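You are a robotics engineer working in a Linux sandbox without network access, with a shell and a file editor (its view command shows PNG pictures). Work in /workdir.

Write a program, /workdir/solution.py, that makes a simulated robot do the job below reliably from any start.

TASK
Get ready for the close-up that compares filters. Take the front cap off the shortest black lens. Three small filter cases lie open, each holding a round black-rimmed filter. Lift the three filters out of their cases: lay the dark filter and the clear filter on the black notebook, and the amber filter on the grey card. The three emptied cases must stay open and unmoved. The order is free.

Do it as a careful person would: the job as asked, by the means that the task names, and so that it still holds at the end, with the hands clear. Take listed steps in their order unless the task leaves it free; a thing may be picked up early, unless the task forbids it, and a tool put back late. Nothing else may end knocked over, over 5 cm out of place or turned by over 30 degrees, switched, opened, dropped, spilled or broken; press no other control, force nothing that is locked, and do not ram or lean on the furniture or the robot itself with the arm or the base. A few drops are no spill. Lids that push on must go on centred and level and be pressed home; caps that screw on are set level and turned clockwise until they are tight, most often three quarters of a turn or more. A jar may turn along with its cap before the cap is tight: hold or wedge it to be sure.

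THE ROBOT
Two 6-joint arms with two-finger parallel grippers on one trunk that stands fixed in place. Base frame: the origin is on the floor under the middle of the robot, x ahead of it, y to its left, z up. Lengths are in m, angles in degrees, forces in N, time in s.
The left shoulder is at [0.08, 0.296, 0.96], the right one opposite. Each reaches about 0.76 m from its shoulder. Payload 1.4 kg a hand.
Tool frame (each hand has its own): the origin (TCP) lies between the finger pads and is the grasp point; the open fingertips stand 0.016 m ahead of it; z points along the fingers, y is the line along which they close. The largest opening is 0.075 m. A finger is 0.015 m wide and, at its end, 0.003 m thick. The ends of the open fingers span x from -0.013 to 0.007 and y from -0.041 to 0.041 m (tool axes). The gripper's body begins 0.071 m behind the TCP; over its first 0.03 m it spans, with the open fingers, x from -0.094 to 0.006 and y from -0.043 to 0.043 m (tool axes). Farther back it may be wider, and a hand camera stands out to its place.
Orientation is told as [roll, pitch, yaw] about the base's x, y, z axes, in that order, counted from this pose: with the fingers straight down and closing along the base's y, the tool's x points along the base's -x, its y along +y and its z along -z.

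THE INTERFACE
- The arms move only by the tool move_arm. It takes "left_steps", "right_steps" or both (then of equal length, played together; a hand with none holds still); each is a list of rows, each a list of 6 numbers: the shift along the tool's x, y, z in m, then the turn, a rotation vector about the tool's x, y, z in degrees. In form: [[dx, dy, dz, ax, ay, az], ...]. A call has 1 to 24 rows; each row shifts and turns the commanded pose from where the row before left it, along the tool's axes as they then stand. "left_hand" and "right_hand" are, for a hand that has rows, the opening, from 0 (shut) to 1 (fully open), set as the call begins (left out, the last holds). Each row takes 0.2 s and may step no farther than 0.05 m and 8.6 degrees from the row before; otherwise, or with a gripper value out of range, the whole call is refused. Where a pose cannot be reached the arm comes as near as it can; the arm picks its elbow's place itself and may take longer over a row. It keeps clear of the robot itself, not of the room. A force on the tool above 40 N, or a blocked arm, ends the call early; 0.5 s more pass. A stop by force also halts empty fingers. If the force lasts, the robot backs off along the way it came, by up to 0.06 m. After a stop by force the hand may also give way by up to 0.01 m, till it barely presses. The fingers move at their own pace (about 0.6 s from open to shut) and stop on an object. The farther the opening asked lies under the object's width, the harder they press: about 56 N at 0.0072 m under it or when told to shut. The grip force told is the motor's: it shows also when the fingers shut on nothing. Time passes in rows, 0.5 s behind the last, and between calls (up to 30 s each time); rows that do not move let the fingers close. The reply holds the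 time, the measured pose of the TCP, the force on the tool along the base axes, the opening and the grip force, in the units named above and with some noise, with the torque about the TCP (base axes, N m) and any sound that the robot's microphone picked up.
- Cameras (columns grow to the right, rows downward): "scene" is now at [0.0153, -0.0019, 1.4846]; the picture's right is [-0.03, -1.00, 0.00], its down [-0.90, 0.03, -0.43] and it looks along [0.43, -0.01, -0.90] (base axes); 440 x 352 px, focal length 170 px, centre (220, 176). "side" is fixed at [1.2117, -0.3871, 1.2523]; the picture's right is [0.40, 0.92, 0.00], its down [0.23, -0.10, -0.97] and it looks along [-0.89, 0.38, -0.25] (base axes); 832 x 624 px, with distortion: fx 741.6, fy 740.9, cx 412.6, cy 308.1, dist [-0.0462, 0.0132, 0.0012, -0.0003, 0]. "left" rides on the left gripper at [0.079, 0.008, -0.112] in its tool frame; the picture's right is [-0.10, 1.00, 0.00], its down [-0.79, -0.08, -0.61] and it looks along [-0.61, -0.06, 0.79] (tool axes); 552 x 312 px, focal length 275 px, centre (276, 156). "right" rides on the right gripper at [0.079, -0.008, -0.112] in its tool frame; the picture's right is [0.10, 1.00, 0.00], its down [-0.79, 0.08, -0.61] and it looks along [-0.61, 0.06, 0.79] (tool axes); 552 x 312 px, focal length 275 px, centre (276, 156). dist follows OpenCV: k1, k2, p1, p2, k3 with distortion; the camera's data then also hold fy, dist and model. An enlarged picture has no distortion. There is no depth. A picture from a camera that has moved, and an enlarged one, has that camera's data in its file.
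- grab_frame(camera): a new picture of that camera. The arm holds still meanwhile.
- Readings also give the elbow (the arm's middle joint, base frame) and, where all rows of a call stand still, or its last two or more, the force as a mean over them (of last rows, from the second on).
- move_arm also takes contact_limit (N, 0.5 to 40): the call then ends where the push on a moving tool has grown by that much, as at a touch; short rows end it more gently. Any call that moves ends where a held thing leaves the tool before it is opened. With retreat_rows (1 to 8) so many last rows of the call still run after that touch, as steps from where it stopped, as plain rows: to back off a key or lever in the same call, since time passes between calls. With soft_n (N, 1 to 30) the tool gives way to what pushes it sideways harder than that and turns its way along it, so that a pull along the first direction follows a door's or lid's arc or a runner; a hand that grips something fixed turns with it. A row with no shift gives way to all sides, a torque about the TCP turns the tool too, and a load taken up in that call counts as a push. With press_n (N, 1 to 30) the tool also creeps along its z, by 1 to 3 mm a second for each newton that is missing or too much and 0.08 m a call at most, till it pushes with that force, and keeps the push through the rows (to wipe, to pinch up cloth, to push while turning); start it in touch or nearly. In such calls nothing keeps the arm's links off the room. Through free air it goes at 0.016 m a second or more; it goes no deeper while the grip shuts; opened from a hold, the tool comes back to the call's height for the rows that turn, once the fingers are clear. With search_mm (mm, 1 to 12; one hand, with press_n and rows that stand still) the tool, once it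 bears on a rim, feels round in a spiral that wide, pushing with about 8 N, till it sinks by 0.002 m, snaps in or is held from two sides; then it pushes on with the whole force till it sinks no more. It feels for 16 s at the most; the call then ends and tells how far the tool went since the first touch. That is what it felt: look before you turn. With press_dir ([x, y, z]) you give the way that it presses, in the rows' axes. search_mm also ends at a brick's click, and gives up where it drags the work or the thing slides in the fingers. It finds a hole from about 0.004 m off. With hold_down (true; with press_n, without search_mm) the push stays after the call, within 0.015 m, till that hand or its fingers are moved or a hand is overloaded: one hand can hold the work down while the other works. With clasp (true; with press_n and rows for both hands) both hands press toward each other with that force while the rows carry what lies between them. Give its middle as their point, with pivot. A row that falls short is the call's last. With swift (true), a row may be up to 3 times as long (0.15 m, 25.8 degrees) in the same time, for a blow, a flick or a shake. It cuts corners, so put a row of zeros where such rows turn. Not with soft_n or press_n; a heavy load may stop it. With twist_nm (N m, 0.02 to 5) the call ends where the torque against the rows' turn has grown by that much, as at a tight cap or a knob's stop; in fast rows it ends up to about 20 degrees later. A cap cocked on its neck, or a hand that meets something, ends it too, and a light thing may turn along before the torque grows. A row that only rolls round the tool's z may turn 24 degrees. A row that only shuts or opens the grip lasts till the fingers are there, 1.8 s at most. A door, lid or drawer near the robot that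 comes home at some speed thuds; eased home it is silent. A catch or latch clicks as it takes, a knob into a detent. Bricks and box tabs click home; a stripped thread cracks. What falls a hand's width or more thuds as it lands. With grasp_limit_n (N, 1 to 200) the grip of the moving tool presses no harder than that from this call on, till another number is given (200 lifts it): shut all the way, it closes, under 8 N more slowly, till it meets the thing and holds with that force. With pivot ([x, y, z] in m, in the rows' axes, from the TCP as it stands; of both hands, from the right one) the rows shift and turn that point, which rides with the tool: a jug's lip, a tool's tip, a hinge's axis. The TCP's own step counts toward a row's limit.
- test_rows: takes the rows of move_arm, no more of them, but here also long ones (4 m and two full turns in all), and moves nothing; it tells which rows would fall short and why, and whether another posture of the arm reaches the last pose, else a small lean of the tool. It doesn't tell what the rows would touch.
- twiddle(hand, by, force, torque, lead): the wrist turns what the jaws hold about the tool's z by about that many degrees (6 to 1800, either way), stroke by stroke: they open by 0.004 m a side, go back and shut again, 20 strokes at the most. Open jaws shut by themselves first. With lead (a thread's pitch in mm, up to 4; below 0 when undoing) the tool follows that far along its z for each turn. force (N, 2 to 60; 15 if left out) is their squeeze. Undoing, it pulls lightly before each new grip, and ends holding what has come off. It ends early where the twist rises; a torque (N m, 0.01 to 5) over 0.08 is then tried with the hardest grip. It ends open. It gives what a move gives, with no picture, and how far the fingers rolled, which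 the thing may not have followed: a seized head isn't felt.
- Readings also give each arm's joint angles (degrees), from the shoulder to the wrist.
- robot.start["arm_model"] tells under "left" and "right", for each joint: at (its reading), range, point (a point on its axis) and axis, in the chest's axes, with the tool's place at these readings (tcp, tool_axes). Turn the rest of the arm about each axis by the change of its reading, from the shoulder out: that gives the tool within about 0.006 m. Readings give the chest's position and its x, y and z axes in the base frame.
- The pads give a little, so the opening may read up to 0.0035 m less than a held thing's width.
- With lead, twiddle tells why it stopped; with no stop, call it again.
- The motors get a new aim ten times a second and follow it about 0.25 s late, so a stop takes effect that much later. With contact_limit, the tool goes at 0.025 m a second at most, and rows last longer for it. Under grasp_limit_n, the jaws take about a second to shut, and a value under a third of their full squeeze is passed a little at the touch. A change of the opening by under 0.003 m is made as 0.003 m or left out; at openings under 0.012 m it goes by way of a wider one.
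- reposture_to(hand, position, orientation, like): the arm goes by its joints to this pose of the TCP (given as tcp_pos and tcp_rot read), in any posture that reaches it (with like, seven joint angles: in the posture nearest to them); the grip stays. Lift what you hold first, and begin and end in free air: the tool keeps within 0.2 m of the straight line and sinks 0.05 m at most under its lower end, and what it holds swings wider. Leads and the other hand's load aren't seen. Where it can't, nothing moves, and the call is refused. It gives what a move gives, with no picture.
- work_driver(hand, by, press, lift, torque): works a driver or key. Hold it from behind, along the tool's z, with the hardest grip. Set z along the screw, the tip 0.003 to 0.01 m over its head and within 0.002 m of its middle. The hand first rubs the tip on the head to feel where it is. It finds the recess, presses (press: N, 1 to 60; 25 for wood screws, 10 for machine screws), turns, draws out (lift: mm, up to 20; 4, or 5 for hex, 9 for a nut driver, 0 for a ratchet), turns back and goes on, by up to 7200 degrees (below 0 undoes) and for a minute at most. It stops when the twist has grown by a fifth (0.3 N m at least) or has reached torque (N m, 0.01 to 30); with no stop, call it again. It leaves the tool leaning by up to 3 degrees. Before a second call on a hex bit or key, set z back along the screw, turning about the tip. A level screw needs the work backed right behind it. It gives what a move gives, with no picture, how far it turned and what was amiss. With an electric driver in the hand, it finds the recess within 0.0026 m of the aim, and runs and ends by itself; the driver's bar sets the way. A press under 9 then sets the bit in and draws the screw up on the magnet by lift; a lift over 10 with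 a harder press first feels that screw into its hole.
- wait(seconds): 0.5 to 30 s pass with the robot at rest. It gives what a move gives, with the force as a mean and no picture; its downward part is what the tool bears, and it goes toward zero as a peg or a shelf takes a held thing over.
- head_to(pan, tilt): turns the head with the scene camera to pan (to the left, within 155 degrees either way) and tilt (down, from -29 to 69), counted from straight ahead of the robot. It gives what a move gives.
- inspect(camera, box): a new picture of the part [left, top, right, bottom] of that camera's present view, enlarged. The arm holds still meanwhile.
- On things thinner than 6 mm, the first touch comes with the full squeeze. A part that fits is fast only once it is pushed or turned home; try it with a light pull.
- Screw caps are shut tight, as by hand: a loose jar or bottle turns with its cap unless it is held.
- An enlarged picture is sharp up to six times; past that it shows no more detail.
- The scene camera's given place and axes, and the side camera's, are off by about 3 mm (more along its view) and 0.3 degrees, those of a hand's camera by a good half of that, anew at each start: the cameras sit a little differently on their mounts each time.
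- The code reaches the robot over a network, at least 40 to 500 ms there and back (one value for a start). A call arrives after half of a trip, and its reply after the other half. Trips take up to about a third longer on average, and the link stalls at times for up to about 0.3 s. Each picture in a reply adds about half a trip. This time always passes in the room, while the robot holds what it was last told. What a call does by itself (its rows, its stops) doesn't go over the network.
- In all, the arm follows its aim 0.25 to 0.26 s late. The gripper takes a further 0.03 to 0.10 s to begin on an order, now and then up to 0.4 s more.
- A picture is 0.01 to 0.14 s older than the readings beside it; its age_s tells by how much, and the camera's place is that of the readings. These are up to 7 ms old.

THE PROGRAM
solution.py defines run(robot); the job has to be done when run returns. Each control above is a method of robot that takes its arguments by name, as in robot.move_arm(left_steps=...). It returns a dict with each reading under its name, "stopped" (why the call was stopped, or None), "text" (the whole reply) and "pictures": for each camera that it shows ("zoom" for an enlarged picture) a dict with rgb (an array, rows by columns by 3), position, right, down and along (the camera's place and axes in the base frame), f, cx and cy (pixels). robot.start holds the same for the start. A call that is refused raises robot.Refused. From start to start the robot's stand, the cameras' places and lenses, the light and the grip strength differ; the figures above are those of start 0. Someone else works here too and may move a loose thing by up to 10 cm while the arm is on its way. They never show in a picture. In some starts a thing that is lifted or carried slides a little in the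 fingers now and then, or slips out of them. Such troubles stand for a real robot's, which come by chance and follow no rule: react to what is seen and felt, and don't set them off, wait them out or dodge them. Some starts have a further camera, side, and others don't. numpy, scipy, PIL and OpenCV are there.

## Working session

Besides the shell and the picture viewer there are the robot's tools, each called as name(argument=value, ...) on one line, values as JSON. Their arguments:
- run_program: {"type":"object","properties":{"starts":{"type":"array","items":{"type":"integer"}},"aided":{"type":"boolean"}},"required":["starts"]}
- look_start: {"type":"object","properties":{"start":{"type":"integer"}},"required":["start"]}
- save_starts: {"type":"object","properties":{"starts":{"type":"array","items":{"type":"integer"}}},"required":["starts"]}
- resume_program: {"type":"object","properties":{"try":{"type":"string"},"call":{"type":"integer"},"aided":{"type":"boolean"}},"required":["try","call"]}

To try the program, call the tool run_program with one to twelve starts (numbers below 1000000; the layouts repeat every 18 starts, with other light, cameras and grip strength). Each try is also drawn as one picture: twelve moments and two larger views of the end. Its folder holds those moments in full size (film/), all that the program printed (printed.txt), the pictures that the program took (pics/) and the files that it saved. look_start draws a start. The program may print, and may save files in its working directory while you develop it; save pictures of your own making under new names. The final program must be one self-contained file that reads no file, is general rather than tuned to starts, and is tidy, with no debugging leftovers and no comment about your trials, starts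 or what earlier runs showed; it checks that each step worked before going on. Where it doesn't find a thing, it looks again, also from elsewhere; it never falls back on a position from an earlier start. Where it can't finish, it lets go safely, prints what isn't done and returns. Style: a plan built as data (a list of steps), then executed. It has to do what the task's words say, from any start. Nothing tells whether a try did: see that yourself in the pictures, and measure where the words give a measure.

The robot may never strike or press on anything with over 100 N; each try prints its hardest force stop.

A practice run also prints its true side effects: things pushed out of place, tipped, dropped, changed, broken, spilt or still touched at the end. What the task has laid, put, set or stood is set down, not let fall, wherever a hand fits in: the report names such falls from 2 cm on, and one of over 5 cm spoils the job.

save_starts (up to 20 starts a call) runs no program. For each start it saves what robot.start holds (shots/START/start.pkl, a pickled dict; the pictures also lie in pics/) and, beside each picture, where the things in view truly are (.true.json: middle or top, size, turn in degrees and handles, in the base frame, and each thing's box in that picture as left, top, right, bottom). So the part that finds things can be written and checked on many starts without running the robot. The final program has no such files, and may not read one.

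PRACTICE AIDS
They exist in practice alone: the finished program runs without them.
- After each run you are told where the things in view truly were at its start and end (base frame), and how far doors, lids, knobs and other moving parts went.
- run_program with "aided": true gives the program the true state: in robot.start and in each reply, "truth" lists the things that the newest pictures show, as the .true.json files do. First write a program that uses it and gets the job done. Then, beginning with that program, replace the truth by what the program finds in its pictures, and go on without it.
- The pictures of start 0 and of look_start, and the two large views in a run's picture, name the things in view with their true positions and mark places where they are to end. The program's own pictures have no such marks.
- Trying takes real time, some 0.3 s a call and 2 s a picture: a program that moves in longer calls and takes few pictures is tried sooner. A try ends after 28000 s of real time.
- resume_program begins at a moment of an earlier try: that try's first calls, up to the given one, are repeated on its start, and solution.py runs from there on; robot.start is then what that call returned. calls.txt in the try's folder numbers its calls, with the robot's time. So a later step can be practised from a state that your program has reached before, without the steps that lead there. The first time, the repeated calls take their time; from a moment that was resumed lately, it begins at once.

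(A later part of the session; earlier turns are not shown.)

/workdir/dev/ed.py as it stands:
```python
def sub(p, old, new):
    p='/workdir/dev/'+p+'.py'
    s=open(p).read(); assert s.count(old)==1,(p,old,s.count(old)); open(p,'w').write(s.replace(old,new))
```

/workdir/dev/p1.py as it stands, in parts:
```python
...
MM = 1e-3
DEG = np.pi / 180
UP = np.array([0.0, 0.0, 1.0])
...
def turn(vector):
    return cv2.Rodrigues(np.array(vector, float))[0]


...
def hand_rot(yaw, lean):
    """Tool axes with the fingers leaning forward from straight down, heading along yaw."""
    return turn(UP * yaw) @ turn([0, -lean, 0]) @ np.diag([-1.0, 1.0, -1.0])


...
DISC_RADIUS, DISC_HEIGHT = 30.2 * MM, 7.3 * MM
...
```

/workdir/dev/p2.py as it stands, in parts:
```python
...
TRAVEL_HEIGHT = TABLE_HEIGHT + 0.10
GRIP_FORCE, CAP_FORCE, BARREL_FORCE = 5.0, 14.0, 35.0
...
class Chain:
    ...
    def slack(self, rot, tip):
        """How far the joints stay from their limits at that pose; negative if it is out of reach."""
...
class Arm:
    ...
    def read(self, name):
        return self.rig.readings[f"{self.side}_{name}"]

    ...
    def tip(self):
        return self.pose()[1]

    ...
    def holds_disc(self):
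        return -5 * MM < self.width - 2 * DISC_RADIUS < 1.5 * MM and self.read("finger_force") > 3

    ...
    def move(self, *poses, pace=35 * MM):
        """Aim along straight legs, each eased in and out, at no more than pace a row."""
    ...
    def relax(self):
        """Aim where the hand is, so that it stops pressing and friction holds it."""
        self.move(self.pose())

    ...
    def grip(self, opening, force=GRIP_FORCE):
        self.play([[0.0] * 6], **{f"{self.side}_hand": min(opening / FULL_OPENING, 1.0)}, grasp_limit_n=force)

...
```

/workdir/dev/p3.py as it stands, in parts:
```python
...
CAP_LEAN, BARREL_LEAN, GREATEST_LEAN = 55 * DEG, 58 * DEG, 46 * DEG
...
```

```bash
cd /workdir; cat dev/p3.py
```

```text
# ---------------------------------------------------------------------------- what is where

class Table:
    """Everything found on the table, gathered from one or more maps."""

    def __init__(self, last_seen):
        self.last_seen = last_seen
        self.boards, self.cases, self.lens, self.discs = {}, [], None, {}
        self.rims, self.bare = [], None

    def things(self, but=None):
        loose = [disc for name, disc in self.discs.items() if name != but and is_loose(disc)]
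        return [*self.boards.values(), *self.cases, *filter(None, [self.lens]), *loose]

    def surface(self, point):
        """The height of the board at that point, or else of the table."""
        return max([board.top for board in self.boards.values() if board.inside(point) > 0], default=TABLE_HEIGHT)

    def highest(self, points, within, but):
        """The top of the highest thing that comes so near to the points."""
        return max([thing.top for thing in self.things(but) if thing.inside(points).max() > -within],
                   default=TABLE_HEIGHT)

    def add(self, chart):
        if len(self.cases) < len(FILTERS):
            self.cases += [case for case in chart.find_cases()
                           if all(apart(case.pos, other.pos) > 0.05 for other in self.cases)]
        for name in BOARDS:
            board = self.boards.get(name) or chart.find_board(name, [thing.corners for thing in self.things()])
            if board:
                self.boards[name] = board
        self.lens = self.lens or chart.find_lens([thing.corners for thing in self.things()])
        for pixel in chart.find_rims():
            self.add_rim(chart, pixel)
        if self.bare is None:
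            self.bare = chart.bare_spots()
        self.name_discs()

    def add_rim(self, chart, pixel):
        if self.lens and depth_in(pixel[None], chart.project(self.lens.corners)) > 10:
            return
        height = self.surface(chart.point(pixel))
        pos = chart.point(pixel, height - TABLE_HEIGHT + DISC_HEIGHT / 2) - UP * DISC_HEIGHT / 2
        disc, ground = Thing(LOOSE_FILTER, pos), chart.colour(pixel, 36, 40)
        for case in self.cases:
            if apart(case.pos, chart.point(pixel, CASED_FILTER.top)) < 10 * MM:
                disc, ground = Thing(CASED_FILTER, case.pos, case.rot), CASE_FLOOR
        if all(apart(disc.pos, other.pos) > 25 * MM for other, _ in self.rims):
            self.rims.append((disc, disc_kinds(chart.colour(pixel, 3, 20), ground)))

    def name_discs(self):
        """Tell which rim is which disc, by colour and by where each disc was last seen."""
        def cost(name, rim):
            if rim is None:
                return 2.5 if name in self.last_seen or name != CAP else 0.0
            disc, kinds = rim
            strayed = apart(disc.pos, self.last_seen[name]) if name in self.last_seen else 0.1
            return 1.5 * (name not in kinds) + min(strayed, 0.4) / 0.3

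        names = FILTERS + (CAP,)
        best = min(itertools.permutations(self.rims[:5] + [None] * len(names), len(names)),
                   key=lambda rims: sum(map(cost, names, rims)))
        self.discs = {name: rim[0] for name, rim in zip(names, best) if rim}
        if CAP in self.discs:
            self.discs[CAP] = Thing(LOOSE_CAP, self.discs[CAP].pos)
        elif self.lens:
            self.discs[CAP] = self.lens

    def missing(self):
        lacking = [name for name in (*BOARDS, *FILTERS) if name not in {**self.boards, **self.discs}]
        lacking += ["a case"] * (len(self.cases) < len(FILTERS)) + ["the lens"] * (self.lens is None)
        return lacking + [CAP] * (CAP in self.last_seen and self.discs.get(CAP) is self.lens)

    def room(self, point, name, onto):
        """The gap that a disc laid at the point has to other things and to the edge of its board."""
        board = self.boards.get(onto)
        gaps = [thing.inside(point)[0] * (1 if thing is board else -1) for thing in self.things(but=name)]
        return min(gaps, default=0.0) - DISC_RADIUS


def is_loose(disc):
    return disc.shape in (LOOSE_FILTER, LOOSE_CAP)


def charts(rig):
    """Maps of the table from one viewpoint after another: the head first, then the hands."""
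    for pan, tilt in ((0, 52), (10, 60)):
        rig.call("head_to", pan=pan, tilt=tilt)
        whole = rig.picture("scene")
        tiles = [block((330, 740), (y - 190, y + 190), (0,)) + UP * TABLE_HEIGHT for y in (-370, 0, 370)]
        chart = TableMap([rig.zoom("scene", whole.box_round(tile)) for tile in tiles], TABLE_HEIGHT)
        yield chart
    for arm in rig.arms:
        arm.move((hand_rot(0, 16 * DEG), np.array([0.30, arm.sign * 0.22, TRAVEL_HEIGHT + 0.04])))
        view, fingers = rig.picture(arm.side), arm.own_solids()
        arm.park()
        yield TableMap([chart.align(view)], TABLE_HEIGHT, [view.project(solid) for solid in fingers])


def survey(rig, last_seen):
    """Look until everything is found or no viewpoint is left."""
    table = Table(last_seen)
    for chart in charts(rig):
        table.add(chart)
        dbg("SURVEY", {k: (d.pos / MM, is_loose(d)) for k, d in table.discs.items()}, {k: (d.pos / MM, round(d.yaw / DEG)) for k, d in table.boards.items()}, [c.pos[:2] / MM for c in table.cases], [k for _, k in table.rims], table.missing())  #DBG
        if not table.missing():
            break
    last_seen.update({name: disc.pos for name, disc in table.discs.items() if disc is not table.lens})
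    return table


# ---------------------------------------------------------------------------- choosing how to hold

# Places of TIP ahead of, to the left of and above the foot of a thing.
LOOK_FROM = np.array([-35, 0, 45]) * MM
CAP_LOOK_FROM = np.array([-55, 0, 90]) * MM
BARREL_LOOK_FROM = np.array([-80, 0, 58]) * MM
BARREL_NEAR = np.array([-46, 0, 35]) * MM
BARREL_GRIP = np.array([-19, 0, 35]) * MM
# Two hands fit at the lens only if they lean this far apart; lower down the hand camera forbids it.
CAP_LEAN, BARREL_LEAN, GREATEST_LEAN = 55 * DEG, 58 * DEG, 46 * DEG


@dataclass
class Hold:
    """Which arm takes a thing, with what lean and heading of the fingers.

    tilt and offset tell how the room shows in the arm's readings there.
    """
    arm: Arm
    lean: float
    heading: float
    tilt: np.ndarray = None
    offset: np.ndarray = None

    @property
    def lay_lean(self):
        return min(self.lean, GREATEST_LEAN)

    def stance(self, thing, place):
        """The hand's pose with TIP at a place by the thing."""
        frame = tilt_of(thing.rot) @ turn(UP * self.heading)
        return frame @ hand_rot(0, self.lean), thing.pos + frame @ place

    def off_stance(self, thing, place):
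        """How far the hand is off that pose: ahead, to the left, above, and in roll."""
        frame = tilt_of(thing.rot) @ turn(UP * self.heading)
        (rot, tip), (now_rot, now_tip) = self.stance(thing, place), self.arm.pose()
        return np.r_[(now_tip - tip) @ frame, turn_vector(now_rot @ rot.T) @ frame[:, 0]]


def lens_gap(table, rot, tip):
    """How near the hand comes to the lens at that pose."""
    if table.lens is None:
        return np.inf
    points = HAND_POINTS @ rot.T + tip - table.lens.pos
    return np.maximum(np.hypot(points[:, 0], points[:, 1]) - LENS_RADIUS, points[:, 2] - CAPPED_LENS.top).min()


def best_heading(table, arm, lean, thing):
    """The cost and heading of the best way to bring the fingers down round a disc."""
    tip = thing.pos + UP * thing.shape.ledge
    outward = np.arctan2(*(tip - arm.chain.points[0])[1::-1])
    options = []
    for heading in outward + np.arange(-60, 61, 10) * DEG:
        rot, across = hand_rot(heading, lean), turn(UP * heading)[:, 1]
        gap = lens_gap(table, rot, tip)
        cost = abs(heading - outward) / (60 * DEG) + (np.inf if gap < 5 * MM else max(15 * MM - gap, 0) / (8 * MM))
        if thing.shape is CASED_FILTER:
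            skew = abs((heading - thing.yaw + 45 * DEG) % (90 * DEG) - 45 * DEG)
            cost += max(22 * DEG - skew, 0) / (15 * DEG)
        elif cost < np.inf:
            fingers = tip + np.outer([1, -1], across) * (thing.shape.opening / 2 + 2 * MM)
            cost += 2 * sum(other.inside(fingers).max() > -5 * MM for other in table.things()
                            if other.top > tip[2] + 3 * MM and apart(other.pos, tip) > 5 * MM)
        options.append((cost, heading))
    for cost, heading in sorted(options)[:7]:
        rot = hand_rot(heading, lean)
        if cost < np.inf and all(arm.chain.slack(rot, point) > 6 * DEG
                                 for point in (np.r_[tip[:2], TRAVEL_HEIGHT], tip)):
            return cost, heading
    return np.inf, outward


def rank_spots(table, arm, lean, spots):
    """The spots at which that arm can lay a disc, each with its cost, the handiest first."""
    costs = [best_heading(table, arm, lean, Thing(LOOSE_FILTER, spot))[0] + apart(spot, spots[0]) / (35 * MM)
             for spot in spots]
    return [(costs[k], spots[k]) for k in np.argsort(costs) if costs[k] < np.inf]


def choose_hold(rig, table, disc, spots):
    """The handiest way to take the disc that also lets it be laid at one of the spots."""
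    best = np.inf, None
    arms = sorted(rig.arms, key=lambda arm: -arm.sign * disc.pos[1])
    for arm, lean in itertools.product(arms, np.arange(24, 45, 4) * DEG):
        cost, heading = best_heading(table, arm, lean, disc)
        cost += lean / (8 * DEG)
        if cost < best[0]:
            cost += min([there for there, _ in rank_spots(table, arm, lean, spots)], default=np.inf)
            best = min(best, (cost, Hold(arm, lean, heading, arm.tilt, arm.offset)), key=lambda pair: pair[0])
    if best[1] is None:
        raise Trouble("no arm reaches both the disc and its place")
    return best[1]


def choose_pair(rig, lens):
    """Holds for the cap and for the barrel, as nearly face to face as the arms reach."""
    def most_inward(arm, lean, places):
        for heading in -arm.sign * np.arange(90, 0, -3) * DEG:
            hold = Hold(arm, lean, heading, LEVEL, np.zeros(3))
            poses = [hold.stance(lens, place + further * MM * turn(UP * heading)[0])
                     for place in places for further in (0, 12)]
            if all(arm.chain.slack(*pose) > 6 * DEG for pose in poses):
                break
        return hold

    high = UP * (TRAVEL_HEIGHT - TABLE_HEIGHT)
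    pairs = [(most_inward(one, CAP_LEAN, [high, CAP_LOOK_FROM]),
              most_inward(other, BARREL_LEAN, [BARREL_GRIP, BARREL_LOOK_FROM, BARREL_LOOK_FROM * (1 - UP) + high]))
             for one, other in itertools.permutations(rig.arms)]
    cap, barrel = max(pairs, key=lambda pair: abs(pair[0].heading - pair[1].heading)
                      + 10 * DEG * (pair[0].arm.sign * lens.pos[1] > 0))
    dbg("PAIR", [[round(h.heading / DEG) for h in pair] for pair in pairs])  #DBG
    if abs(cap.heading - barrel.heading) < 140 * DEG:
        raise Trouble("the two hands cannot meet at the lens")
    return cap, barrel


def spread_out(points, count):
    """The first so many points that keep a distance from each other."""
    chosen = []
    for point in points:
        if all(apart(point, other) > 25 * MM for other in chosen):
            chosen.append(point)
        if len(chosen) == count:
            break
    return chosen


def table_spots(table, name, near):
    """Bare places for a disc, the nearest first."""
    points = sorted(table.bare, key=lambda point: apart(point, near))
    return spread_out((point for point in points if table.room(point, name, "table") > 20 * MM), 20)


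def board_spots(table, step):
    """Free places on the step's board, the wished one first."""
    board = table.boards[step.onto]
    grid = sorted(itertools.product(np.arange(-72, 73, 6) * MM, np.arange(-36, 37, 6) * MM),
                  key=lambda xy: apart(xy, (step.along, 0)))
    points = (board.pos + board.rot @ [x, y, board.shape.top] for x, y in grid)
    return spread_out((point for point in points if table.room(point, step.disc, step.onto) > 16 * MM), 6)


# ---------------------------------------------------------------------------- taking and laying

def sight(arm, guess, reach, tilt_spread):
    """Where the hand camera sees a thing that is within reach of the guess, in the arm's readings."""
    shape = guess.shape
    view = arm.look_at(np.vstack([guess.corners + (reach + 3 * MM) * side for side in (*LEVEL[:2], *-LEVEL[:2])]))
    outline = Outline(view, view.edge_image(guess.pos, is_loose(guess)), shape.solids, arm.own_solids(), shape.usable)
    spread = [10 * MM] * 3 + [tilt_spread] * 2 + [6 * DEG if shape is CASED_FILTER else 1e-5]
    rot, pos, support = outline.fit(guess.rot, outline.slide(guess.rot, guess.pos, reach), spread)
    dbg("  sight", pos / MM, turn_vector(rot) / DEG, round(support, 2))  #DBG
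    SIGHTS.append((len(LOG), view.eye, outline.points(rot, pos)[0] @ rot.T + pos, None, is_loose(guess), pos, rot, support))  #DBG
    if support < (0.55 if shape is CASED_FILTER else 0.35):
        raise Trouble("the hand camera does not find it where it was")
    return Thing(shape, pos, rot)


def approach(hold, thing, place, opening):
    """Bring the hand over everything else to a place by the thing, and find the thing from there."""
    arm, guess = hold.arm, Thing(thing.shape, thing.pos + hold.offset, hold.tilt @ thing.rot)
    rot, tip = hold.stance(guess, place)
    arm.grip(opening)
    arm.move((rot, np.r_[tip[:2], max(tip[2], TRAVEL_HEIGHT)]), (rot, tip))
    return sight(arm, guess, 25 * MM, 1.7 * DEG if is_loose(thing) else 3.5 * DEG)


def settle(hold, seen, place, tolerance):
    """Steer by the hand camera until the hand stands at a place by the thing."""
    for tries in range(7):
        hold.arm.sink_to(*hold.stance(seen, place + UP * (8 * MM if tries == 0 else 0)))
        seen = sight(hold.arm, seen, 6 * MM, 1.5 * DEG)
        off = hold.off_stance(seen, place)
        dbg(" hover", off / [MM, MM, MM, DEG])  #DBG
        if (abs(off) < np.array(tolerance) * (1 + tries / 8)).all():
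            return seen
    raise Trouble("the hand does not settle by it")


def take(hold, disc):
    """Grip the disc by its rim. Returns the height of TIP over the disc's underside."""
    arm, shape = hold.arm, disc.shape
    ahead = np.interp(hold.lean / DEG, [25, 55], [-1.5, 1.0]) * MM
    hover, rest = np.array([ahead - 1.5 * MM, 0, shape.top + 8 * MM]), np.array([ahead, 0, shape.ledge + 1.5 * MM])
    tolerance = [2 * MM, 0.4 * (shape.opening / 2 - DISC_RADIUS) + 0.4 * MM, 4 * MM, 0.7 * DEG]
    seen = approach(hold, disc, CAP_LOOK_FROM if shape is CAPPED_LENS else LOOK_FROM + UP * shape.top, shape.opening)
    for narrowest in np.array([57.5, 57, 55.5]) * MM:
        seen = settle(hold, seen, hover, tolerance)
        arm.touch_down(hold.stance(seen, rest)[1], seen.rot[:, 2])
        dbg(" rest", hold.off_stance(seen, rest) / [MM, MM, MM, DEG])  #DBG
        sight(arm, seen, 3 * MM, 0.7 * DEG)  #DBG
        if -4 * MM < hold.off_stance(seen, rest)[2] < 2.6 * MM:
            arm.grip(0, CAP_FORCE if shape is CAPPED_LENS else GRIP_FORCE)
            state(arm, " shut")  #DBG
            arm.relax()
            if arm.holds_disc() and arm.width > narrowest:
                break
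            arm.grip(arm.width + 6 * MM)
        arm.relax()
        arm.shift(UP * 25 * MM)
        arm.grip(shape.opening)
        seen = sight(arm, seen, 10 * MM, 1.5 * DEG)
    else:
        raise Trouble("the fingers do not close on its rim")
    hold.offset = seen.pos - disc.pos
    if not is_loose(disc):
        hold.tilt = tilt_of(seen.rot)
    if shape is CASED_FILTER:
        arm.tilt, arm.offset = hold.tilt, hold.offset
    return (arm.tip - seen.pos) @ seen.rot[:, 2] - (shape.top - DISC_HEIGHT)


def grip_barrel(hold, lens):
    """Grip the lens from the side. It is nearly as wide as the jaws, so they stop short of its middle."""
    arm = hold.arm
    seen = approach(hold, Thing(BARREL, lens.pos), BARREL_LOOK_FROM, FULL_OPENING)
    seen = settle(hold, seen, BARREL_NEAR, [5 * MM, 2.5 * MM, 5 * MM, 1.5 * DEG])
    for short in np.array([17, 8, 0, 0, 0, 0]) * MM:
        arm.shift(hold.stance(seen, BARREL_GRIP - [short, 0, 0])[1] - arm.tip, pace=5 * MM)
        seen = sight(arm, seen, 4 * MM, 0.7 * DEG)
        off = hold.off_stance(seen, BARREL_GRIP)
        dbg(" in", off / [MM, MM, MM, DEG])  #DBG
        if (abs(off[:3]) < np.array([2.5, 2, 5]) * MM).all():
            break
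    arm.relax()
    arm.grip(0, BARREL_FORCE)
    state(arm, " barrel")  #DBG
    if arm.width < 64 * MM or arm.read("finger_force") < 3:
        raise Trouble("the fingers do not close on the barrel")


def pull_off(cap, barrel, lens):
    """The cap clings harder than the lens weighs: hold the lens down and pull ever more firmly."""
    lifter, holder = cap.arm, barrel.arm
    try:
        grip_barrel(barrel, lens)
        (cap_rot, cap_tip), (barrel_rot, barrel_tip) = lifter.pose(), holder.pose()
        for force in np.arange(2, 14, 1.5):
            holder.push(barrel_rot, barrel_tip, -UP * (force + 1))
            lifter.push(cap_rot, cap_tip + UP * min(force * 2 * MM, 12 * MM), UP * force)
            state(lifter, f" pull {force} {(lifter.tip - cap_tip) / MM} {(holder.tip - barrel_tip) / MM}")  #DBG
            if (lifter.tip - cap_tip - np.maximum(holder.tip - barrel_tip, 0))[2] > 12 * MM:
                return
        lifter.move((cap_rot, cap_tip))
        raise Trouble("it does not come off")
    finally:
        if "side" in lifter.rig.robot.start["pictures"]: lifter.rig.zoom("side", lifter.rig.picture("side").box_round(lens.pos + block((-100, 100), (-130, 130), (0, 200))))  #DBG
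        holder.relax()
        holder.grip(FULL_OPENING)
        holder.shift(turn(UP * barrel.heading) @ [-60 * MM, 0, 15 * MM], pace=20 * MM)
        holder.park()


def carry(table, hold, name, grip_height, spot):
    """Bring the held disc to just over the spot, no higher than the things on the way demand."""
    arm = hold.arm
    _, heading = best_heading(table, arm, hold.lay_lean, Thing(LOOSE_FILTER, spot))
    way = np.linspace(arm.tip - hold.offset, spot, 30)
    height = table.highest(way, DISC_RADIUS + 12 * MM, name) + 10 * MM + grip_height + hold.offset[2]
    for _ in range(3):
        if arm.tip[2] < height - 2 * MM:
            arm.shift(UP * (height - arm.tip[2] + 4 * MM), pace=8 * MM)
            state(arm, " up")  #DBG
    if not arm.holds_disc():
        raise Trouble("it slipped out of the fingers")
    arm.rig.picture(arm.side)  #DBG
    arm.move((hold.tilt @ hand_rot(heading, hold.lay_lean), np.r_[(spot + hold.offset)[:2], arm.aim[1][2]]),
             pace=18 * MM)
    state(arm, " over")  #DBG
    if not arm.holds_disc():
        raise Trouble("it slipped out of the fingers")


def ground_is_right(table, hold, spot, onto):
    """Whether the hand camera sees the board, or else bare wood, all round the spot."""
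    arm = hold.arm
    view = arm.rig.picture(arm.side)
    if onto in table.boards:
        board = table.boards[onto]
        half = board.shape.solids[0].max(0) - [15 * MM, 15 * MM, 0]
        grid = np.array(list(itertools.product(np.linspace(-1, 1, 25), np.linspace(-1, 1, 25), [1]))) * half
        points = grid @ board.rot.T + board.pos
        points = points[np.linalg.norm(points - spot, axis=1) < 0.09]
    else:
        points = spot + np.vstack([lathe((radius, 0)) for radius in (10, 20, 30, 38)])
    pixels = view.project(spot + hold.offset + (points - spot) @ hold.tilt.T)
    visible = view.margin(pixels) > 2
    for solid in arm.own_solids() + [lathe((37, -10), (37, 8)) @ hold.tilt.T + arm.tip]:
        visible &= depth_in(pixels, view.project(solid)) < -4
    wood = is_wood(sample(cv2.GaussianBlur(against_wood(view.rgb), (0, 0), 1.0), pixels))[visible]
    wrong = wood if onto in table.boards else ~wood
    dbg(" ground", wrong.sum(), "of", len(wrong))  #DBG
    return wrong.sum() <= 0.08 * len(wrong)


def release(arm, floor):
    """Set what is held down by touch, let go and lift the fingers clear of it."""
    arm.touch_down(np.r_[arm.tip[:2], floor], UP)
    arm.relax()
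    arm.grip(arm.width + 10 * MM)
    arm.shift(UP * 25 * MM)


def fetch(rig, table, step):
    """Take the step's disc and lay it in its place, or on the bare table if that place has gone."""
    disc = table.discs[step.disc]
    spare = table_spots(table, step.disc, disc.pos)
    wished = board_spots(table, step) if step.onto in BOARDS else spare
    hold, barrel = choose_pair(rig, disc) if disc is table.lens else (choose_hold(rig, table, disc, wished), None)
    arm, grip_height = hold.arm, 0.0
    places = [(spot, step.onto) for _, spot in rank_spots(table, arm, hold.lay_lean, wished)[:1]]
    if not places:
        raise Trouble("there is no place for it within reach")
    places += [(spot, "table") for _, spot in rank_spots(table, arm, hold.lay_lean, spare)
               if apart(spot, places[0][0]) > 50 * MM][:3]
    dbg("FETCH", step.disc, arm.side, round(hold.lean / DEG), round(hold.heading / DEG), places[0][0] / MM)  #DBG
    try:
        grip_height = take(hold, disc)
        if barrel:
            pull_off(hold, barrel, disc)
        table.last_seen[step.disc] = disc.pos
        for spot, onto in places:
            carry(table, hold, step.disc, grip_height, spot)
            if ground_is_right(table, hold, spot, onto):
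                break
    finally:
        here = arm.tip - hold.offset
        if step.disc in table.last_seen and apart(here, disc.pos) > 20 * MM and grip_height:
            table.last_seen[step.disc] = here
        if arm.holds_disc():
            release(arm, table.highest(here, DISC_RADIUS, step.disc) + hold.offset[2] + grip_height)


# ---------------------------------------------------------------------------- the plan

@dataclass
class Step:
    """Lay a disc on a board, so far along it from its middle, or on the bare table."""
    disc: str
    onto: str
    along: float = 0.0


PLAN = [Step(CAP, "table"),
        Step(AMBER, "grey card"),
        Step(CLEAR, "notebook", 44 * MM),
        Step(DARK, "notebook", -44 * MM)]
TRIES = 4


def is_in_view(table, step):
    return step.disc in table.discs and (step.onto == "table" or step.onto in table.boards)


def is_done(table, step):
    if not is_in_view(table, step):
        return False
    disc = table.discs[step.disc]
    return is_loose(disc) and table.room(disc.pos, step.disc, step.onto) > -1 * MM


def work(rig):
    last_seen = {}
    for arm in rig.arms:
        arm.park()
    table = survey(rig, last_seen)
    for step in PLAN * 2:
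        for _ in range(TRIES):
            if is_done(table, step) or not is_in_view(table, step):
                break
            try:
                fetch(rig, table, step)
            except Trouble as trouble:
                print(f"{step.disc}: {trouble}")
                dbg("TROUBLE", trouble)  #DBG
            for arm in rig.arms:
                arm.park()
            table = survey(rig, last_seen)
    for step in PLAN:
        if not is_done(table, step):
            print(f"Not done: the {step.disc} is not seen lying on the {step.onto}.")


def run(robot):
    rig = Rig(robot)
    try:
        work(rig)
    except Trouble as trouble:
        print(f"Not done: {trouble}")
    finally:  #DBG
        dump()  #DBG
```

```bash
cd /workdir; cat dev/x4.py; cat dev/grips.py; cat dev/gstat.py; cat dev/show.sh; cat dev/ed.py; ls dev runs
```

```text
def run(robot):
    rig = Rig(robot)
    try:
        for arm in rig.arms: arm.park()
        table = survey(rig, {})
        for name, arm, way in ((DARK, rig.arms[0], [0, .07, 0]), (CLEAR, rig.arms[0], [0, -.07, 0]), (AMBER, rig.arms[1], [0, -.07, 0])):
            disc = table.discs[name]
            hold = choose_hold(rig, table, disc, [disc.pos])
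            try:
                h = take(hold, disc)
                print(name[:5], round(hold.lean / DEG), round(hold.heading / DEG), f"{arm.width / MM:.1f}", arm.read("finger_force"), "h", round(h / MM, 1), end=": ")
                w = arm.width
                arm.shift(UP * 36 * MM, pace=8 * MM)
                for k in range(14):
                    s = -1 if k % 2 else 1
                    arm.move((turn(UP * s * 12 * DEG * np.sign(way[1])) @ arm.aim[0], arm.aim[1] + s * np.array(way)), pace=18 * MM)
                    if abs(arm.width - w) > 0.15 * MM: print(f"{k}:{arm.width / MM:.1f}", end=" "); w = arm.width
                release(arm, disc.pos[2] + hold.offset[2] + h + 6 * MM)
                print("ok")
            except Trouble as t:
                print("LOST at", locals().get("k"), str(t)[20:50])
                try: arm.grip(0.07)
                except Trouble: pass
            k = None
            try: arm.park()
            except Trouble: pass
    finally:
        dump()
import sys,re
for d in sys.argv[1:]:
    cur=''
    for l in open(f'/workdir/runs/{d}/dbg.txt'):
        l=l.strip(); k=l.split(']')[0][1:]; b=l.split(']',1)[1].strip()
        if b.startswith('FETCH'): print(cur); cur=f'{d[4:]} [{k}] '+re.sub(r' \[.*','',b[6:]).replace(' filter','')
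        elif b.startswith('rest'): cur+=' |'+re.sub(r'\s+',' ',b[4:]); last=None
        elif re.match(r'(shut|up|over|down|pull)',b):
            m=re.search(r'w (\S+) (\S+)',b); w=float(m[1])*1e3
            if b.startswith('down') and float(m[2])<3: continue
            if last is None or abs(w-last)>.2 or b.startswith('over'): cur+=f' {b.split()[0]}:{w:.1f}'
            last=w
        elif b.startswith('TROUBLE'): cur+=' !! '+b[8:].replace('stopped','')[:70]
    print(cur)
# pose of TIP relative to the disc in the last sighting before each shut, and what became of the grip
import sys,pickle,re; runs=sys.argv[1:]; sys.argv=['x']
exec(open('/workdir/dev/p1.py').read())
np.set_printoptions(suppress=True,precision=1,linewidth=200,floatmode='fixed')
for d in runs:
    L=pickle.load(open(f'/workdir/runs/{d}/log.pkl','rb')); S=pickle.load(open(f'/workdir/runs/{d}/sights.pkl','rb'))
    for i,(c,a,r,t) in enumerate(L):
        side=[s for s in ('left','right') if a.get(s+'_hand')==0]
        if not side or a.get('grasp_limit_n')==35: continue
        side=side[0]; k,eye,pts,_,loose,pos,rot,sup=[s for s in S if s[0]<=i][-1]
        def pose(r):
            roll,pitch,yaw=np.array(r[side+'_tcp_rot'])*DEG
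            R=turn(UP*yaw)@turn([0,pitch,0])@turn([roll,0,0])@hand_rot(0,0); return R,r[side+'_tcp_pos']+R@TIP
        R,tip=pose([l[2] for l in L[:k] if 'time_s' in l[2]][-1]); R2,tip2=pose(r)
        up=rot[:,2]; left=R[:,1]-up*(R[:,1]@up); left/=np.linalg.norm(left); F=np.c_[np.cross(left,up),left,up]
        lean=np.arccos(-R[:,2]@up); off=(tip-pos)@F/MM; ray=lean+30*DEG
        ledge=(0 if loose else 63 if off[2]>40 else 5.9)+2.8
        path=0; last=tip2; fate='ok'; ws=[r[side+'_gripper_width']]
        for c2,a2,r2,_ in L[i+1:]:
            if side+'_hand' in a2: break
            if 'time_s' not in r2: continue
            p=pose(r2)[1]; path+=np.linalg.norm(p-last); last=p
            if r2[side+'_gripper_width']<.053 or r2[side+'_finger_force']<1.5: fate='LOST'; break
            if abs(r2[side+'_gripper_width']-ws[-1])>2e-4: ws.append(r2[side+'_gripper_width'])
        print(f"{d[:3]}.{d[9:]:3}[{i:3}] {side[0]} {'loose' if loose else 'cap  ' if off[2]>40 else 'cased'} lean {lean/DEG:.0f} a {off[0]:5.1f} y {off[1]:4.1f} z {off[2]-ledge:4.1f} a* {off[0]+(off[2]-ledge)*np.tan(min(ray,62*DEG)):5.1f} roll {np.arcsin(R[:,1]@up)/DEG:4.1f} shut {(tip2-tip)@F/MM} F {r[side+'_finger_force']:4.1f} {' '.join(f'{w*1e3:.1f}' for w in ws)} {fate} {path*100:.0f}cm")
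#!/bin/sh
grep -v "fingers \[\|  case \|  board \|  lens \|  rim " /workdir/runs/$1/dbg.txt | sed 's/array(//g; s/ 900.0//g; s/ filter//g' | cut -c1-${2:-150}
def sub(p, old, new):
    p='/workdir/dev/'+p+'.py'
    s=open(p).read(); assert s.count(old)==1,(p,old,s.count(old)); open(p,'w').write(s.replace(old,new))
dev:
base.py
build.sh
dbg.py
ed.py
grips.py
gstat.py
kin.py
kinds.py
maps.py
mk6.sh
mont.py
mont2.py
off.py
ov.py
p1.py
p2.py
p3.py
shape.py
show.sh
slips.py
vis.py
x1.py
x2.py
x3.py
x4.py
x5.py
x6.py

runs:
002_start1
003_start0
004_start0
005_start0
006_start1
006_start11
006_start2
006_start4
006_start5
007_start0
008_start0
008_start1
008_start2
009_start0
010_start0
011_start0
012_start0
013_start1
013_start2
013_start3
014_start0
014_start2
014_start4
014_start5
014_start6
014_start7
015_start5
016_start5
017_start5
018_start0
019_start1
019_start5
019_start6
019_start7
020_start7
021_start7
022_start7
023_start0
023_start4
023_start5
024_start0
024_start2
024_start4
024_start5
025_start1
025_start3
025_start6
```

View /workdir/start0/pics/000_side.png

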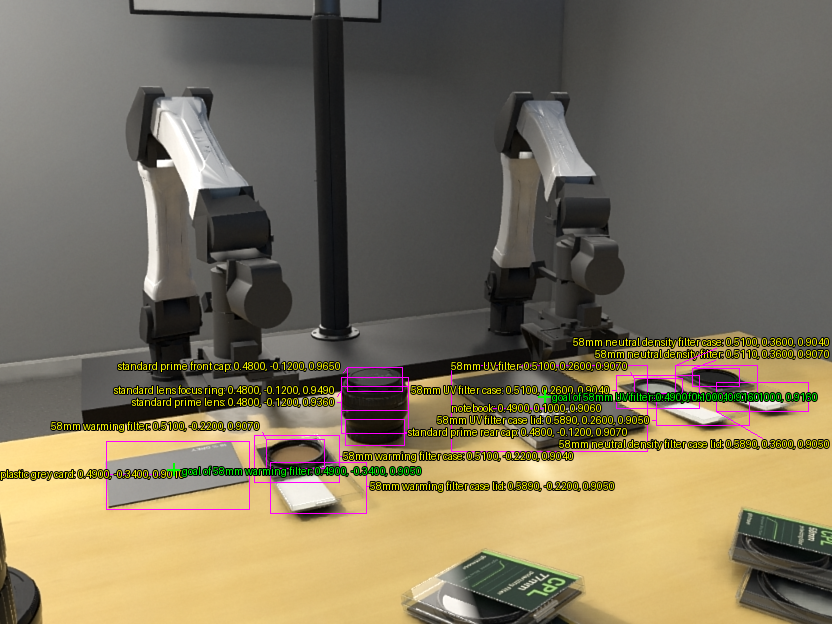

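```bash
cd /workdir/dev; cp p1.py p1_old.py; cp p2.py p2_old.py; cp p3.py p3_old.py; python - <<'E'
from ed import sub
sub('p2','''    def give(self, angles, force):''','''    def reaches(self, rot, tip):
        return self.slack(rot, tip) > 6 * DEG

    def leaned(self, rot, tip):
        """That pose, leaning further forward if the wrist cannot point down so steeply there."""
        rots = (rot @ turn([0, -more, 0]) for more in np.arange(0, 41, 4) * DEG)
        return next((each for each in rots if self.reaches(each, tip)), rot), tip

    def give(self, angles, force):''')
sub('p2','''self.move((rot, tip + UP * max(TRAVEL_HEIGHT - tip[2], 0)), pace=25 * MM)''','''self.move(self.chain.leaned(rot, tip + UP * max(TRAVEL_HEIGHT - tip[2], 0)), pace=25 * MM)''')
sub('p2','''self.read("finger_force") > 3''','''self.read("finger_force") > 1.5''')
sub('p2','GRIP_FORCE, CAP_FORCE, BARREL_FORCE = 5.0, 14.0, 35.0','GRIP_FORCE, CAP_FORCE, BARREL_FORCE = 6.0, 14.0, 35.0\nDISC_GRIP = 2 * DISC_RADIUS - 8 * MM')
sub('p3','''    for heading in outward + np.arange(-60, 61, 10) * DEG:''','''    for heading in outward + np.arange(-70, 71, 5) * DEG:''')
sub('p3','''            skew = abs((heading - thing.yaw + 45 * DEG) % (90 * DEG) - 45 * DEG)
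            cost += max(22 * DEG - skew, 0) / (15 * DEG)''','''            cost += max(abs(np.arccos(abs(across @ thing.rot[:, 1])) - CASE_DIAGONAL) - 4 * DEG, 0) / (6 * DEG)''')
sub('p3','''    for cost, heading in sorted(options)[:7]:
        rot = hand_rot(heading, lean)
        if cost < np.inf and all(arm.chain.slack(rot, point) > 6 * DEG
                                 for point in (np.r_[tip[:2], TRAVEL_HEIGHT], tip)):''','''    for cost, heading in sorted(options)[:10]:
        rot = hand_rot(heading, lean)
        if cost < np.inf and all(arm.chain.reaches(rot, point) for point in (tip + UP * 40 * MM, tip)):''')
sub('p3','''CAP_LEAN, BARREL_LEAN, GREATEST_LEAN = 55 * DEG, 58 * DEG, 46 * DEG''','''CAP_LEAN, BARREL_LEAN, GREATEST_LEAN = 55 * DEG, 58 * DEG, 46 * DEG
# Only in a case's corners do the fingertips pass its walls and get well down the filter's rim.
CASE_DIAGONAL = 48 * DEG''')
sub('p3','np.arange(24, 45, 4) * DEG','np.arange(8, 45, 4) * DEG')
sub('p3','if all(arm.chain.slack(*pose) > 6 * DEG for pose in poses):','if all(arm.chain.reaches(*pose) for pose in poses):')
sub('p3','''    arm.move((rot, np.r_[tip[:2], max(tip[2], TRAVEL_HEIGHT)]), (rot, tip))''','''    arm.move(arm.chain.leaned(rot, np.r_[tip[:2], max(tip[2], TRAVEL_HEIGHT)]), arm.chain.leaned(rot, tip))''')
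sub('p3','''    ahead = np.interp(hold.lean / DEG, [25, 55], [-1.5, 1.0]) * MM
    hover, rest = np.array([ahead - 1.5 * MM, 0, shape.top + 8 * MM])''','''    ahead = np.interp(hold.lean / DEG, [10, 25, 55], [-2.5, -1.0, 1.0]) * MM
    hover, rest = np.array([ahead - 0.5 * MM, 0, shape.top + 8 * MM])''')
sub('p3','arm.grip(0, CAP_FORCE if','arm.grip(DISC_GRIP, CAP_FORCE if')
sub('p3','''            arm.grip(arm.width + 6 * MM)
        arm.relax()''','''            if arm.holds_disc():
                arm.grip(arm.width + 6 * MM)
        arm.relax()''')
E
sed -i 's/a.get(s+._hand.)==0\]/0<=a.get(s+"_hand",1)<0.72]/' gstat.py; grep -n "side=\[" gstat.py
cd ..; sed 's/if -4 \* MM < hold.off_stance(seen, rest)\[2\] < 2.6 \* MM:/if True:/' dev/p3.py > /tmp/p3.py; cat dev/p1.py dev/dbg.py dev/p2.py /tmp/p3.py dev/x4.py > solution.py; python -c "import solution"
```

```text
8:        side=[s for s in ('left','right') if 0<=a.get(s+"_hand",1)<0.72]
```

run_program(starts=[5,0,4,2])

```text
start 5: the program ran to its end; ended at 136 s after 81 calls; force stops 0; side effects: none; picture: runs/026_start5/film.png
truly, at the start (base frame, m): standard prime lens middle [0.53, -0.12, 0.936], turned -90.0 degrees; 58mm neutral density filter middle [0.561, 0.36, 0.907], turned 115.0 degrees; notebook middle [0.54, 0.1, 0.906], turned -90.0 degrees; 58mm UV filter middle [0.56, 0.26, 0.907], turned 55.0 degrees; 58mm warming filter middle [0.56, -0.22, 0.907], turned 115.0 degrees; plastic grey card middle [0.54, -0.34, 0.901], turned -90.0 degrees; 58mm UV filter case middle [0.56, 0.26, 0.904], turned 90.0 degrees; 58mm neutral density filter case middle [0.56, 0.36, 0.904], turned 90.0 degrees; 58mm warming filter case middle [0.56, -0.22, 0.904], turned 90.0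 degrees; standard prime rear cap middle [0.53, -0.12, 0.907], turned -90.0 degrees; standard lens focus ring middle [0.53, -0.12, 0.949], turned to 0.0 degrees (shut 0.0, open 110.0); standard prime front cap middle [0.53, -0.12, 0.965], turned -90.0 degrees; 58mm UV filter case lid middle [0.639, 0.26, 0.905], turned to 175.0 degrees (shut 0.0, open 175.0); 58mm neutral density filter case lid middle [0.639, 0.36, 0.905], turned to 175.0 degrees (shut 0.0, open 175.0); 58mm warming filter case lid middle [0.639, -0.22, 0.905], turned to 175.0 degrees (shut 0.0, open 175.0)
truly, at the end (base frame, m): standard prime lens middle [0.53, -0.12, 0.936], turned -90.0 degrees; 58mm neutral density filter middle [0.561, 0.36, 0.907], turned 115.0 degrees; notebook middle [0.54, 0.1, 0.906], turned -90.0 degrees; 58mm UV filter middle [0.558, 0.258, 0.907], turned 56.0 degrees; 58mm warming filter middle [0.562, -0.224, 0.909], turned 122.0 degrees; plastic grey card middle [0.54, -0.34, 0.901], turned -90.0 degrees; 58mm neutral density filter case middle [0.56, 0.36, 0.904], turned 90.0 degrees; 58mm UV filter case middle [0.559, 0.259, 0.904], turned 91.0 degrees; 58mm neutral density filter case lid middle [0.639, 0.36, 0.905], turned to 175.0 degrees (shut 0.0, open 175.0); 58mm warming filter case middle [0.562, -0.219, 0.904], turned 94.0 degrees
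truly, parts that move: standard lens focus ring turns from 0 (shut) to 110 (open) degrees: 0 at the start, 0 to 0 on the way, 0 at the end; 58mm UV filter case lid turns from 0 (shut) to 175 (open) degrees: 175 at the start, 175 to 175 on the way, 175 at the end; 58mm neutral density filter case lid turns from 0 (shut) to 175 (open) degrees: 175 at the start, 175 to 175 on the way, 175 at the end; 58mm warming filter case lid turns from 0 (shut) to 175 (open) degrees: 175 at the start, 175 to 175 on the way, 175 at the end; 58mm polarizing filter case lid turns from 0 (shut) to 175 (open) degrees: -0 at the start, -0 to -0 on the way, -0 at the end; 58mm polarizer ring turns from 0 (shut) to 360 (open) degrees: 0 at the start, 0 to 0 on the way, 0 at the end; 77mm polarizing filter case lid turns from 0 (shut) to 175 (open) degrees: -0 at the start, -0 to -0 on the way, -0 at the end; 77mm polarizer ring turns from 0 (shut) to 360 (open) degrees: -0 at the start, -0 to -0 on the way, -0 at the end
LOST at None : out of reach
LOST at None : out of reach
amber 24 44 58.8 8.0 h 6.3: ok

start 0: the program ran to its end; ended at 221 s after 143 calls; force stops 0; side effects: 58mm neutral density filter was let fall 4 cm into its place; 58mm UV filter was let fall 2 cm into its place; picture: runs/026_start0/film.png
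truly, at the start (base frame, m): standard prime lens middle [0.48, -0.12, 0.936], turned -90.0 degrees; 58mm neutral density filter middle [0.511, 0.36, 0.907], turned 115.0 degrees; notebook middle [0.49, 0.1, 0.906], turned -90.0 degrees; 58mm UV filter middle [0.51, 0.26, 0.907], turned 55.0 degrees; 58mm warming filter middle [0.51, -0.22, 0.907], turned 115.0 degrees; plastic grey card middle [0.49, -0.34, 0.901], turned -90.0 degrees; 58mm UV filter case middle [0.51, 0.26, 0.904], turned 90.0 degrees; 58mm warming filter case middle [0.51, -0.22, 0.904], turned 90.0 degrees; standard prime rear cap middle [0.48, -0.12, 0.907], turned -90.0 degrees; standard lens focus ring middle [0.48, -0.12, 0.949], turned to 0.0 degrees (shut 0.0, open 110.0); standard prime front cap middle [0.48, -0.12, 0.965], turned -90.0 degrees; 58mm neutral density filter case middle [0.51, 0.36, 0.904], turned 90.0 degrees; 58mm UV filter case lid middle [0.589, 0.26, 0.905], turned to 175.0 degrees (shut 0.0, open 175.0); 58mm warming filter case lid middle [0.589, -0.22, 0.905], turned to 175.0 degrees (shut 0.0, open 175.0); 58mm neutral density filter case lid middle [0.589, 0.36, 0.905], turned to 175.0 degrees (shut 0.0, open 175.0)
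truly, at the end (base frame, m): standard prime lens middle [0.48, -0.12, 0.936], turned -90.0 degrees; 58mm neutral density filter middle [0.513, 0.428, 0.903], turned 90.0 degrees; notebook middle [0.49, 0.1, 0.906], turned -90.0 degrees; 58mm UV filter middle [0.516, 0.222, 0.91], turned 58.0 degrees; 58mm warming filter middle [0.509, -0.219, 0.907], turned 110.0 degrees; plastic grey card middle [0.49, -0.34, 0.901], turned -90.0 degrees; 58mm neutral density filter case middle [0.511, 0.361, 0.904], turned 91.0 degrees; 58mm UV filter case middle [0.509, 0.259, 0.904], turned 90.0 degrees; 58mm neutral density filter case lid middle [0.59, 0.361, 0.905], turned to 175.0 degrees (shut 0.0, open 175.0); 58mm warming filter case middle [0.51, -0.219, 0.904], turned 84.0 degrees; 58mm UV filter case lid middle [0.588, 0.26, 0.905], turned to 175.0 degrees (shut 0.0, open 175.0); standard prime focus switch middle [0.485, -0.158, 0.931], slid to 0.0 (shut 0.0, open 0.004)
truly, parts that move: standard lens focus ring turns from 0 (shut) to 110 (open) degrees: 0 at the start, 0 to 0 on the way, 0 at the end; 58mm UV filter case lid turns from 0 (shut) to 175 (open) degrees: 175 at the start, 175 to 175 on the way, 175 at the end; 58mm warming filter case lid turns from 0 (shut) to 175 (open) degrees: 175 at the start, 175 to 175 on the way, 175 at the end; 58mm neutral density filter case lid turns from 0 (shut) to 175 (open) degrees: 175 at the start, 175 to 175 on the way, 175 at the end; 58mm polarizing filter case lid turns from 0 (shut) to 175 (open) degrees: -0 at the start, -0 to -0 on the way, -0 at the end; 58mm polarizer ring turns from 0 (shut) to 360 (open) degrees: 0 at the start, 0 to 0 on the way, 0 at the end; 77mm polarizing filter case lid turns from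 0 (shut) to 175 (open) degrees: -0 at the start, -0 to -0 on the way, -0 at the end; 77mm polarizer ring turns from 0 (shut) to 360 (open) degrees: -0 at the start, -0 to -0 on the way, -0 at the end
dark  12 43 59.2 6.5 h 7.9: LOST at 10 : stopped in row 7 (left hand)
clear 12 -44 59.2 5.9 h 6.4: LOST at 2 : stopped in row 6 (left hand)
amber 16 -45 58.6 9.9 h 4.4: ok

start 4: the program ran to its end; ended at 129 s after 70 calls; force stops 0; side effects: none; picture: runs/026_start4/film.png
truly, at the start (base frame, m): standard prime lens middle [0.48, -0.17, 0.936], turned -90.0 degrees; 58mm neutral density filter middle [0.511, 0.31, 0.907], turned 115.0 degrees; notebook middle [0.49, 0.05, 0.906], turned -90.0 degrees; 58mm UV filter middle [0.51, 0.21, 0.907], turned 55.0 degrees; 58mm warming filter middle [0.51, -0.27, 0.907], turned 115.0 degrees; plastic grey card middle [0.49, -0.39, 0.901], turned -90.0 degrees; standard prime rear cap middle [0.48, -0.17, 0.907], turned -90.0 degrees; standard lens focus ring middle [0.48, -0.17, 0.949], turned to 0.0 degrees (shut 0.0, open 110.0); 58mm UV filter case middle [0.51, 0.21, 0.904], turned 90.0 degrees; standard prime front cap middle [0.48, -0.17, 0.965], turned -90.0 degrees; 58mm warming filter case middle [0.51, -0.27, 0.904], turned 90.0 degrees; 58mm neutral density filter case middle [0.51, 0.31, 0.904], turned 90.0 degrees; 58mm UV filter case lid middle [0.589, 0.21, 0.905], turned to 175.0 degrees (shut 0.0, open 175.0); 58mm neutral density filter case lid middle [0.589, 0.31, 0.905], turned to 175.0 degrees (shut 0.0, open 175.0); 58mm warming filter case lid middle [0.589, -0.27, 0.905], turned to 175.0 degrees (shut 0.0, open 175.0)
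truly, at the end (base frame, m): standard prime lens middle [0.48, -0.17, 0.936], turned -90.0 degrees; 58mm neutral density filter middle [0.508, 0.333, 0.91], turned 116.0 degrees; notebook middle [0.49, 0.05, 0.906], turned -90.0 degrees; 58mm UV filter middle [0.509, 0.172, 0.91], turned 50.0 degrees; 58mm warming filter middle [0.51, -0.27, 0.907], turned 115.0 degrees; plastic grey card middle [0.49, -0.39, 0.901], turned -90.0 degrees; 58mm neutral density filter case middle [0.51, 0.311, 0.904], turned 89.0 degrees; 58mm warming filter case middle [0.51, -0.27, 0.904], turned 90.0 degrees; 58mm neutral density filter case lid middle [0.589, 0.31, 0.905], turned to 175.0 degrees (shut 0.0, open 175.0); 58mm UV filter case middle [0.51, 0.21, 0.904], turned 90.0 degrees; standard prime front cap middle [0.48, -0.17, 0.965], turned -90.0 degrees; standard lens focus ring middle [0.48, -0.17, 0.949], turned to 0.0 degrees (shut 0.0, open 110.0); 58mm warming filter case lid middle [0.589, -0.27, 0.905], turned to 175.0 degrees (shut 0.0, open 175.0); standard prime rear cap middle [0.48, -0.17, 0.907], turned -90.0 degrees
truly, parts that move: standard lens focus ring turns from 0 (shut) to 110 (open) degrees: 0 at the start, 0 to 0 on the way, 0 at the end; 58mm UV filter case lid turns from 0 (shut) to 175 (open) degrees: 175 at the start, 175 to 175 on the way, 175 at the end; 58mm neutral density filter case lid turns from 0 (shut) to 175 (open) degrees: 175 at the start, 175 to 175 on the way, 175 at the end; 58mm warming filter case lid turns from 0 (shut) to 175 (open) degrees: 175 at the start, 175 to 175 on the way, 175 at the end; 58mm polarizer ring turns from 0 (shut) to 360 (open) degrees: 0 at the start, 0 to 0 on the way, 0 at the end; 58mm polarizing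 filter case lid turns from 0 (shut) to 175 (open) degrees: -0 at the start, -0 to -0 on the way, -0 at the end; 77mm polarizing filter case lid turns from 0 (shut) to 175 (open) degrees: -0 at the start, -0 to -0 on the way, -0 at the end; 77mm polarizer ring turns from 0 (shut) to 360 (open) degrees: -0 at the start, -0 to -0 on the way, -0 at the end
dark  12 46 58.9 7.4 h 6.5: LOST at 12 : stopped in row 6 (left hand)
clear 12 -46 59.3 7.4 h 6.9: 0:58.1 LOST at 1 : stopped in row 6 (left hand)
LOST at None d: out of reach

start 2: the program ran to its end; ended at 137 s after 94 calls; force stops 0; side effects: 58mm UV filter was let fall 4 cm into its place; picture: runs/026_start2/film.png
truly, at the start (base frame, m): standard prime lens middle [0.53, -0.12, 0.936], turned -90.0 degrees; 58mm neutral density filter middle [0.561, 0.36, 0.907], turned 115.0 degrees; notebook middle [0.54, 0.1, 0.906], turned -90.0 degrees; 58mm UV filter middle [0.56, 0.26, 0.907], turned 55.0 degrees; 58mm warming filter middle [0.56, -0.22, 0.907], turned 115.0 degrees; plastic grey card middle [0.54, -0.34, 0.901], turned -90.0 degrees; 58mm UV filter case middle [0.56, 0.26, 0.904], turned 90.0 degrees; 58mm neutral density filter case middle [0.56, 0.36, 0.904], turned 90.0 degrees; 58mm warming filter case middle [0.56, -0.22, 0.904], turned 90.0 degrees; standard prime rear cap middle [0.53, -0.12, 0.907], turned -90.0 degrees; standard lens focus ring middle [0.53, -0.12, 0.949], turned to 0.0 degrees (shut 0.0, open 110.0); standard prime front cap middle [0.53, -0.12, 0.965], turned -90.0 degrees; 58mm UV filter case lid middle [0.639, 0.26, 0.905], turned to 175.0 degrees (shut 0.0, open 175.0); 58mm neutral density filter case lid middle [0.639, 0.36, 0.905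], turned to 175.0 degrees (shut 0.0, open 175.0); 58mm warming filter case lid middle [0.639, -0.22, 0.905], turned to 175.0 degrees (shut 0.0, open 175.0)
truly, at the end (base frame, m): standard prime lens middle [0.53, -0.12, 0.936], turned -90.0 degrees; 58mm neutral density filter middle [0.558, 0.362, 0.908], turned 110.0 degrees; notebook middle [0.54, 0.1, 0.906], turned -90.0 degrees; 58mm UV filter middle [0.56, 0.216, 0.909], turned 47.0 degrees; 58mm warming filter middle [0.56, -0.22, 0.907], turned 115.0 degrees; plastic grey card middle [0.54, -0.34, 0.901], turned -90.0 degrees; 58mm neutral density filter case middle [0.557, 0.365, 0.904], turned 89.0 degrees; 58mm UV filter case middle [0.56, 0.26, 0.904], turned 90.0 degrees; 58mm neutral density filter case lid middle [0.636, 0.363, 0.905], turned to 175.0 degrees (shut 0.0, open 175.0)
truly, parts that move: standard lens focus ring turns from 0 (shut) to 110 (open) degrees: 0 at the start, 0 to 0 on the way, 0 at the end; 58mm UV filter case lid turns from 0 (shut) to 175 (open) degrees: 175 at the start, 175 to 175 on the way, 175 at the end; 58mm neutral density filter case lid turns from 0 (shut) to 175 (open) degrees: 175 at the start, 175 to 175 on the way, 175 at the end; 58mm warming filter case lid turns from 0 (shut) to 175 (open) degrees: 175 at the start, 175 to 175 on the way, 175 at the end; 58mm polarizer ring turns from 0 (shut) to 360 (open) degrees: 0 at the start, 0 to 0 on the way, 0 at the end; 58mm polarizing filter case lid turns from 0 (shut) to 175 (open) degrees: -0 at the start, -0 to -0 on the way, -0 at the end; 77mm polarizing filter case lid turns from 0 (shut) to 175 (open) degrees: -0 at the start, -0 to -0 on the way, -0 at the end; 77mm polarizer ring turns from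 0 (shut) to 360 (open) degrees: -0 at the start, -0 to -0 on the way, -0 at the end
dark  20 42 57.3 3.4 h 7.6: LOST at None : stopped in row 8 (left hand)
clear 20 -44 58.9 7.1 h 8.1: LOST at 0 : out of reach
LOST at None d: out of reach
```

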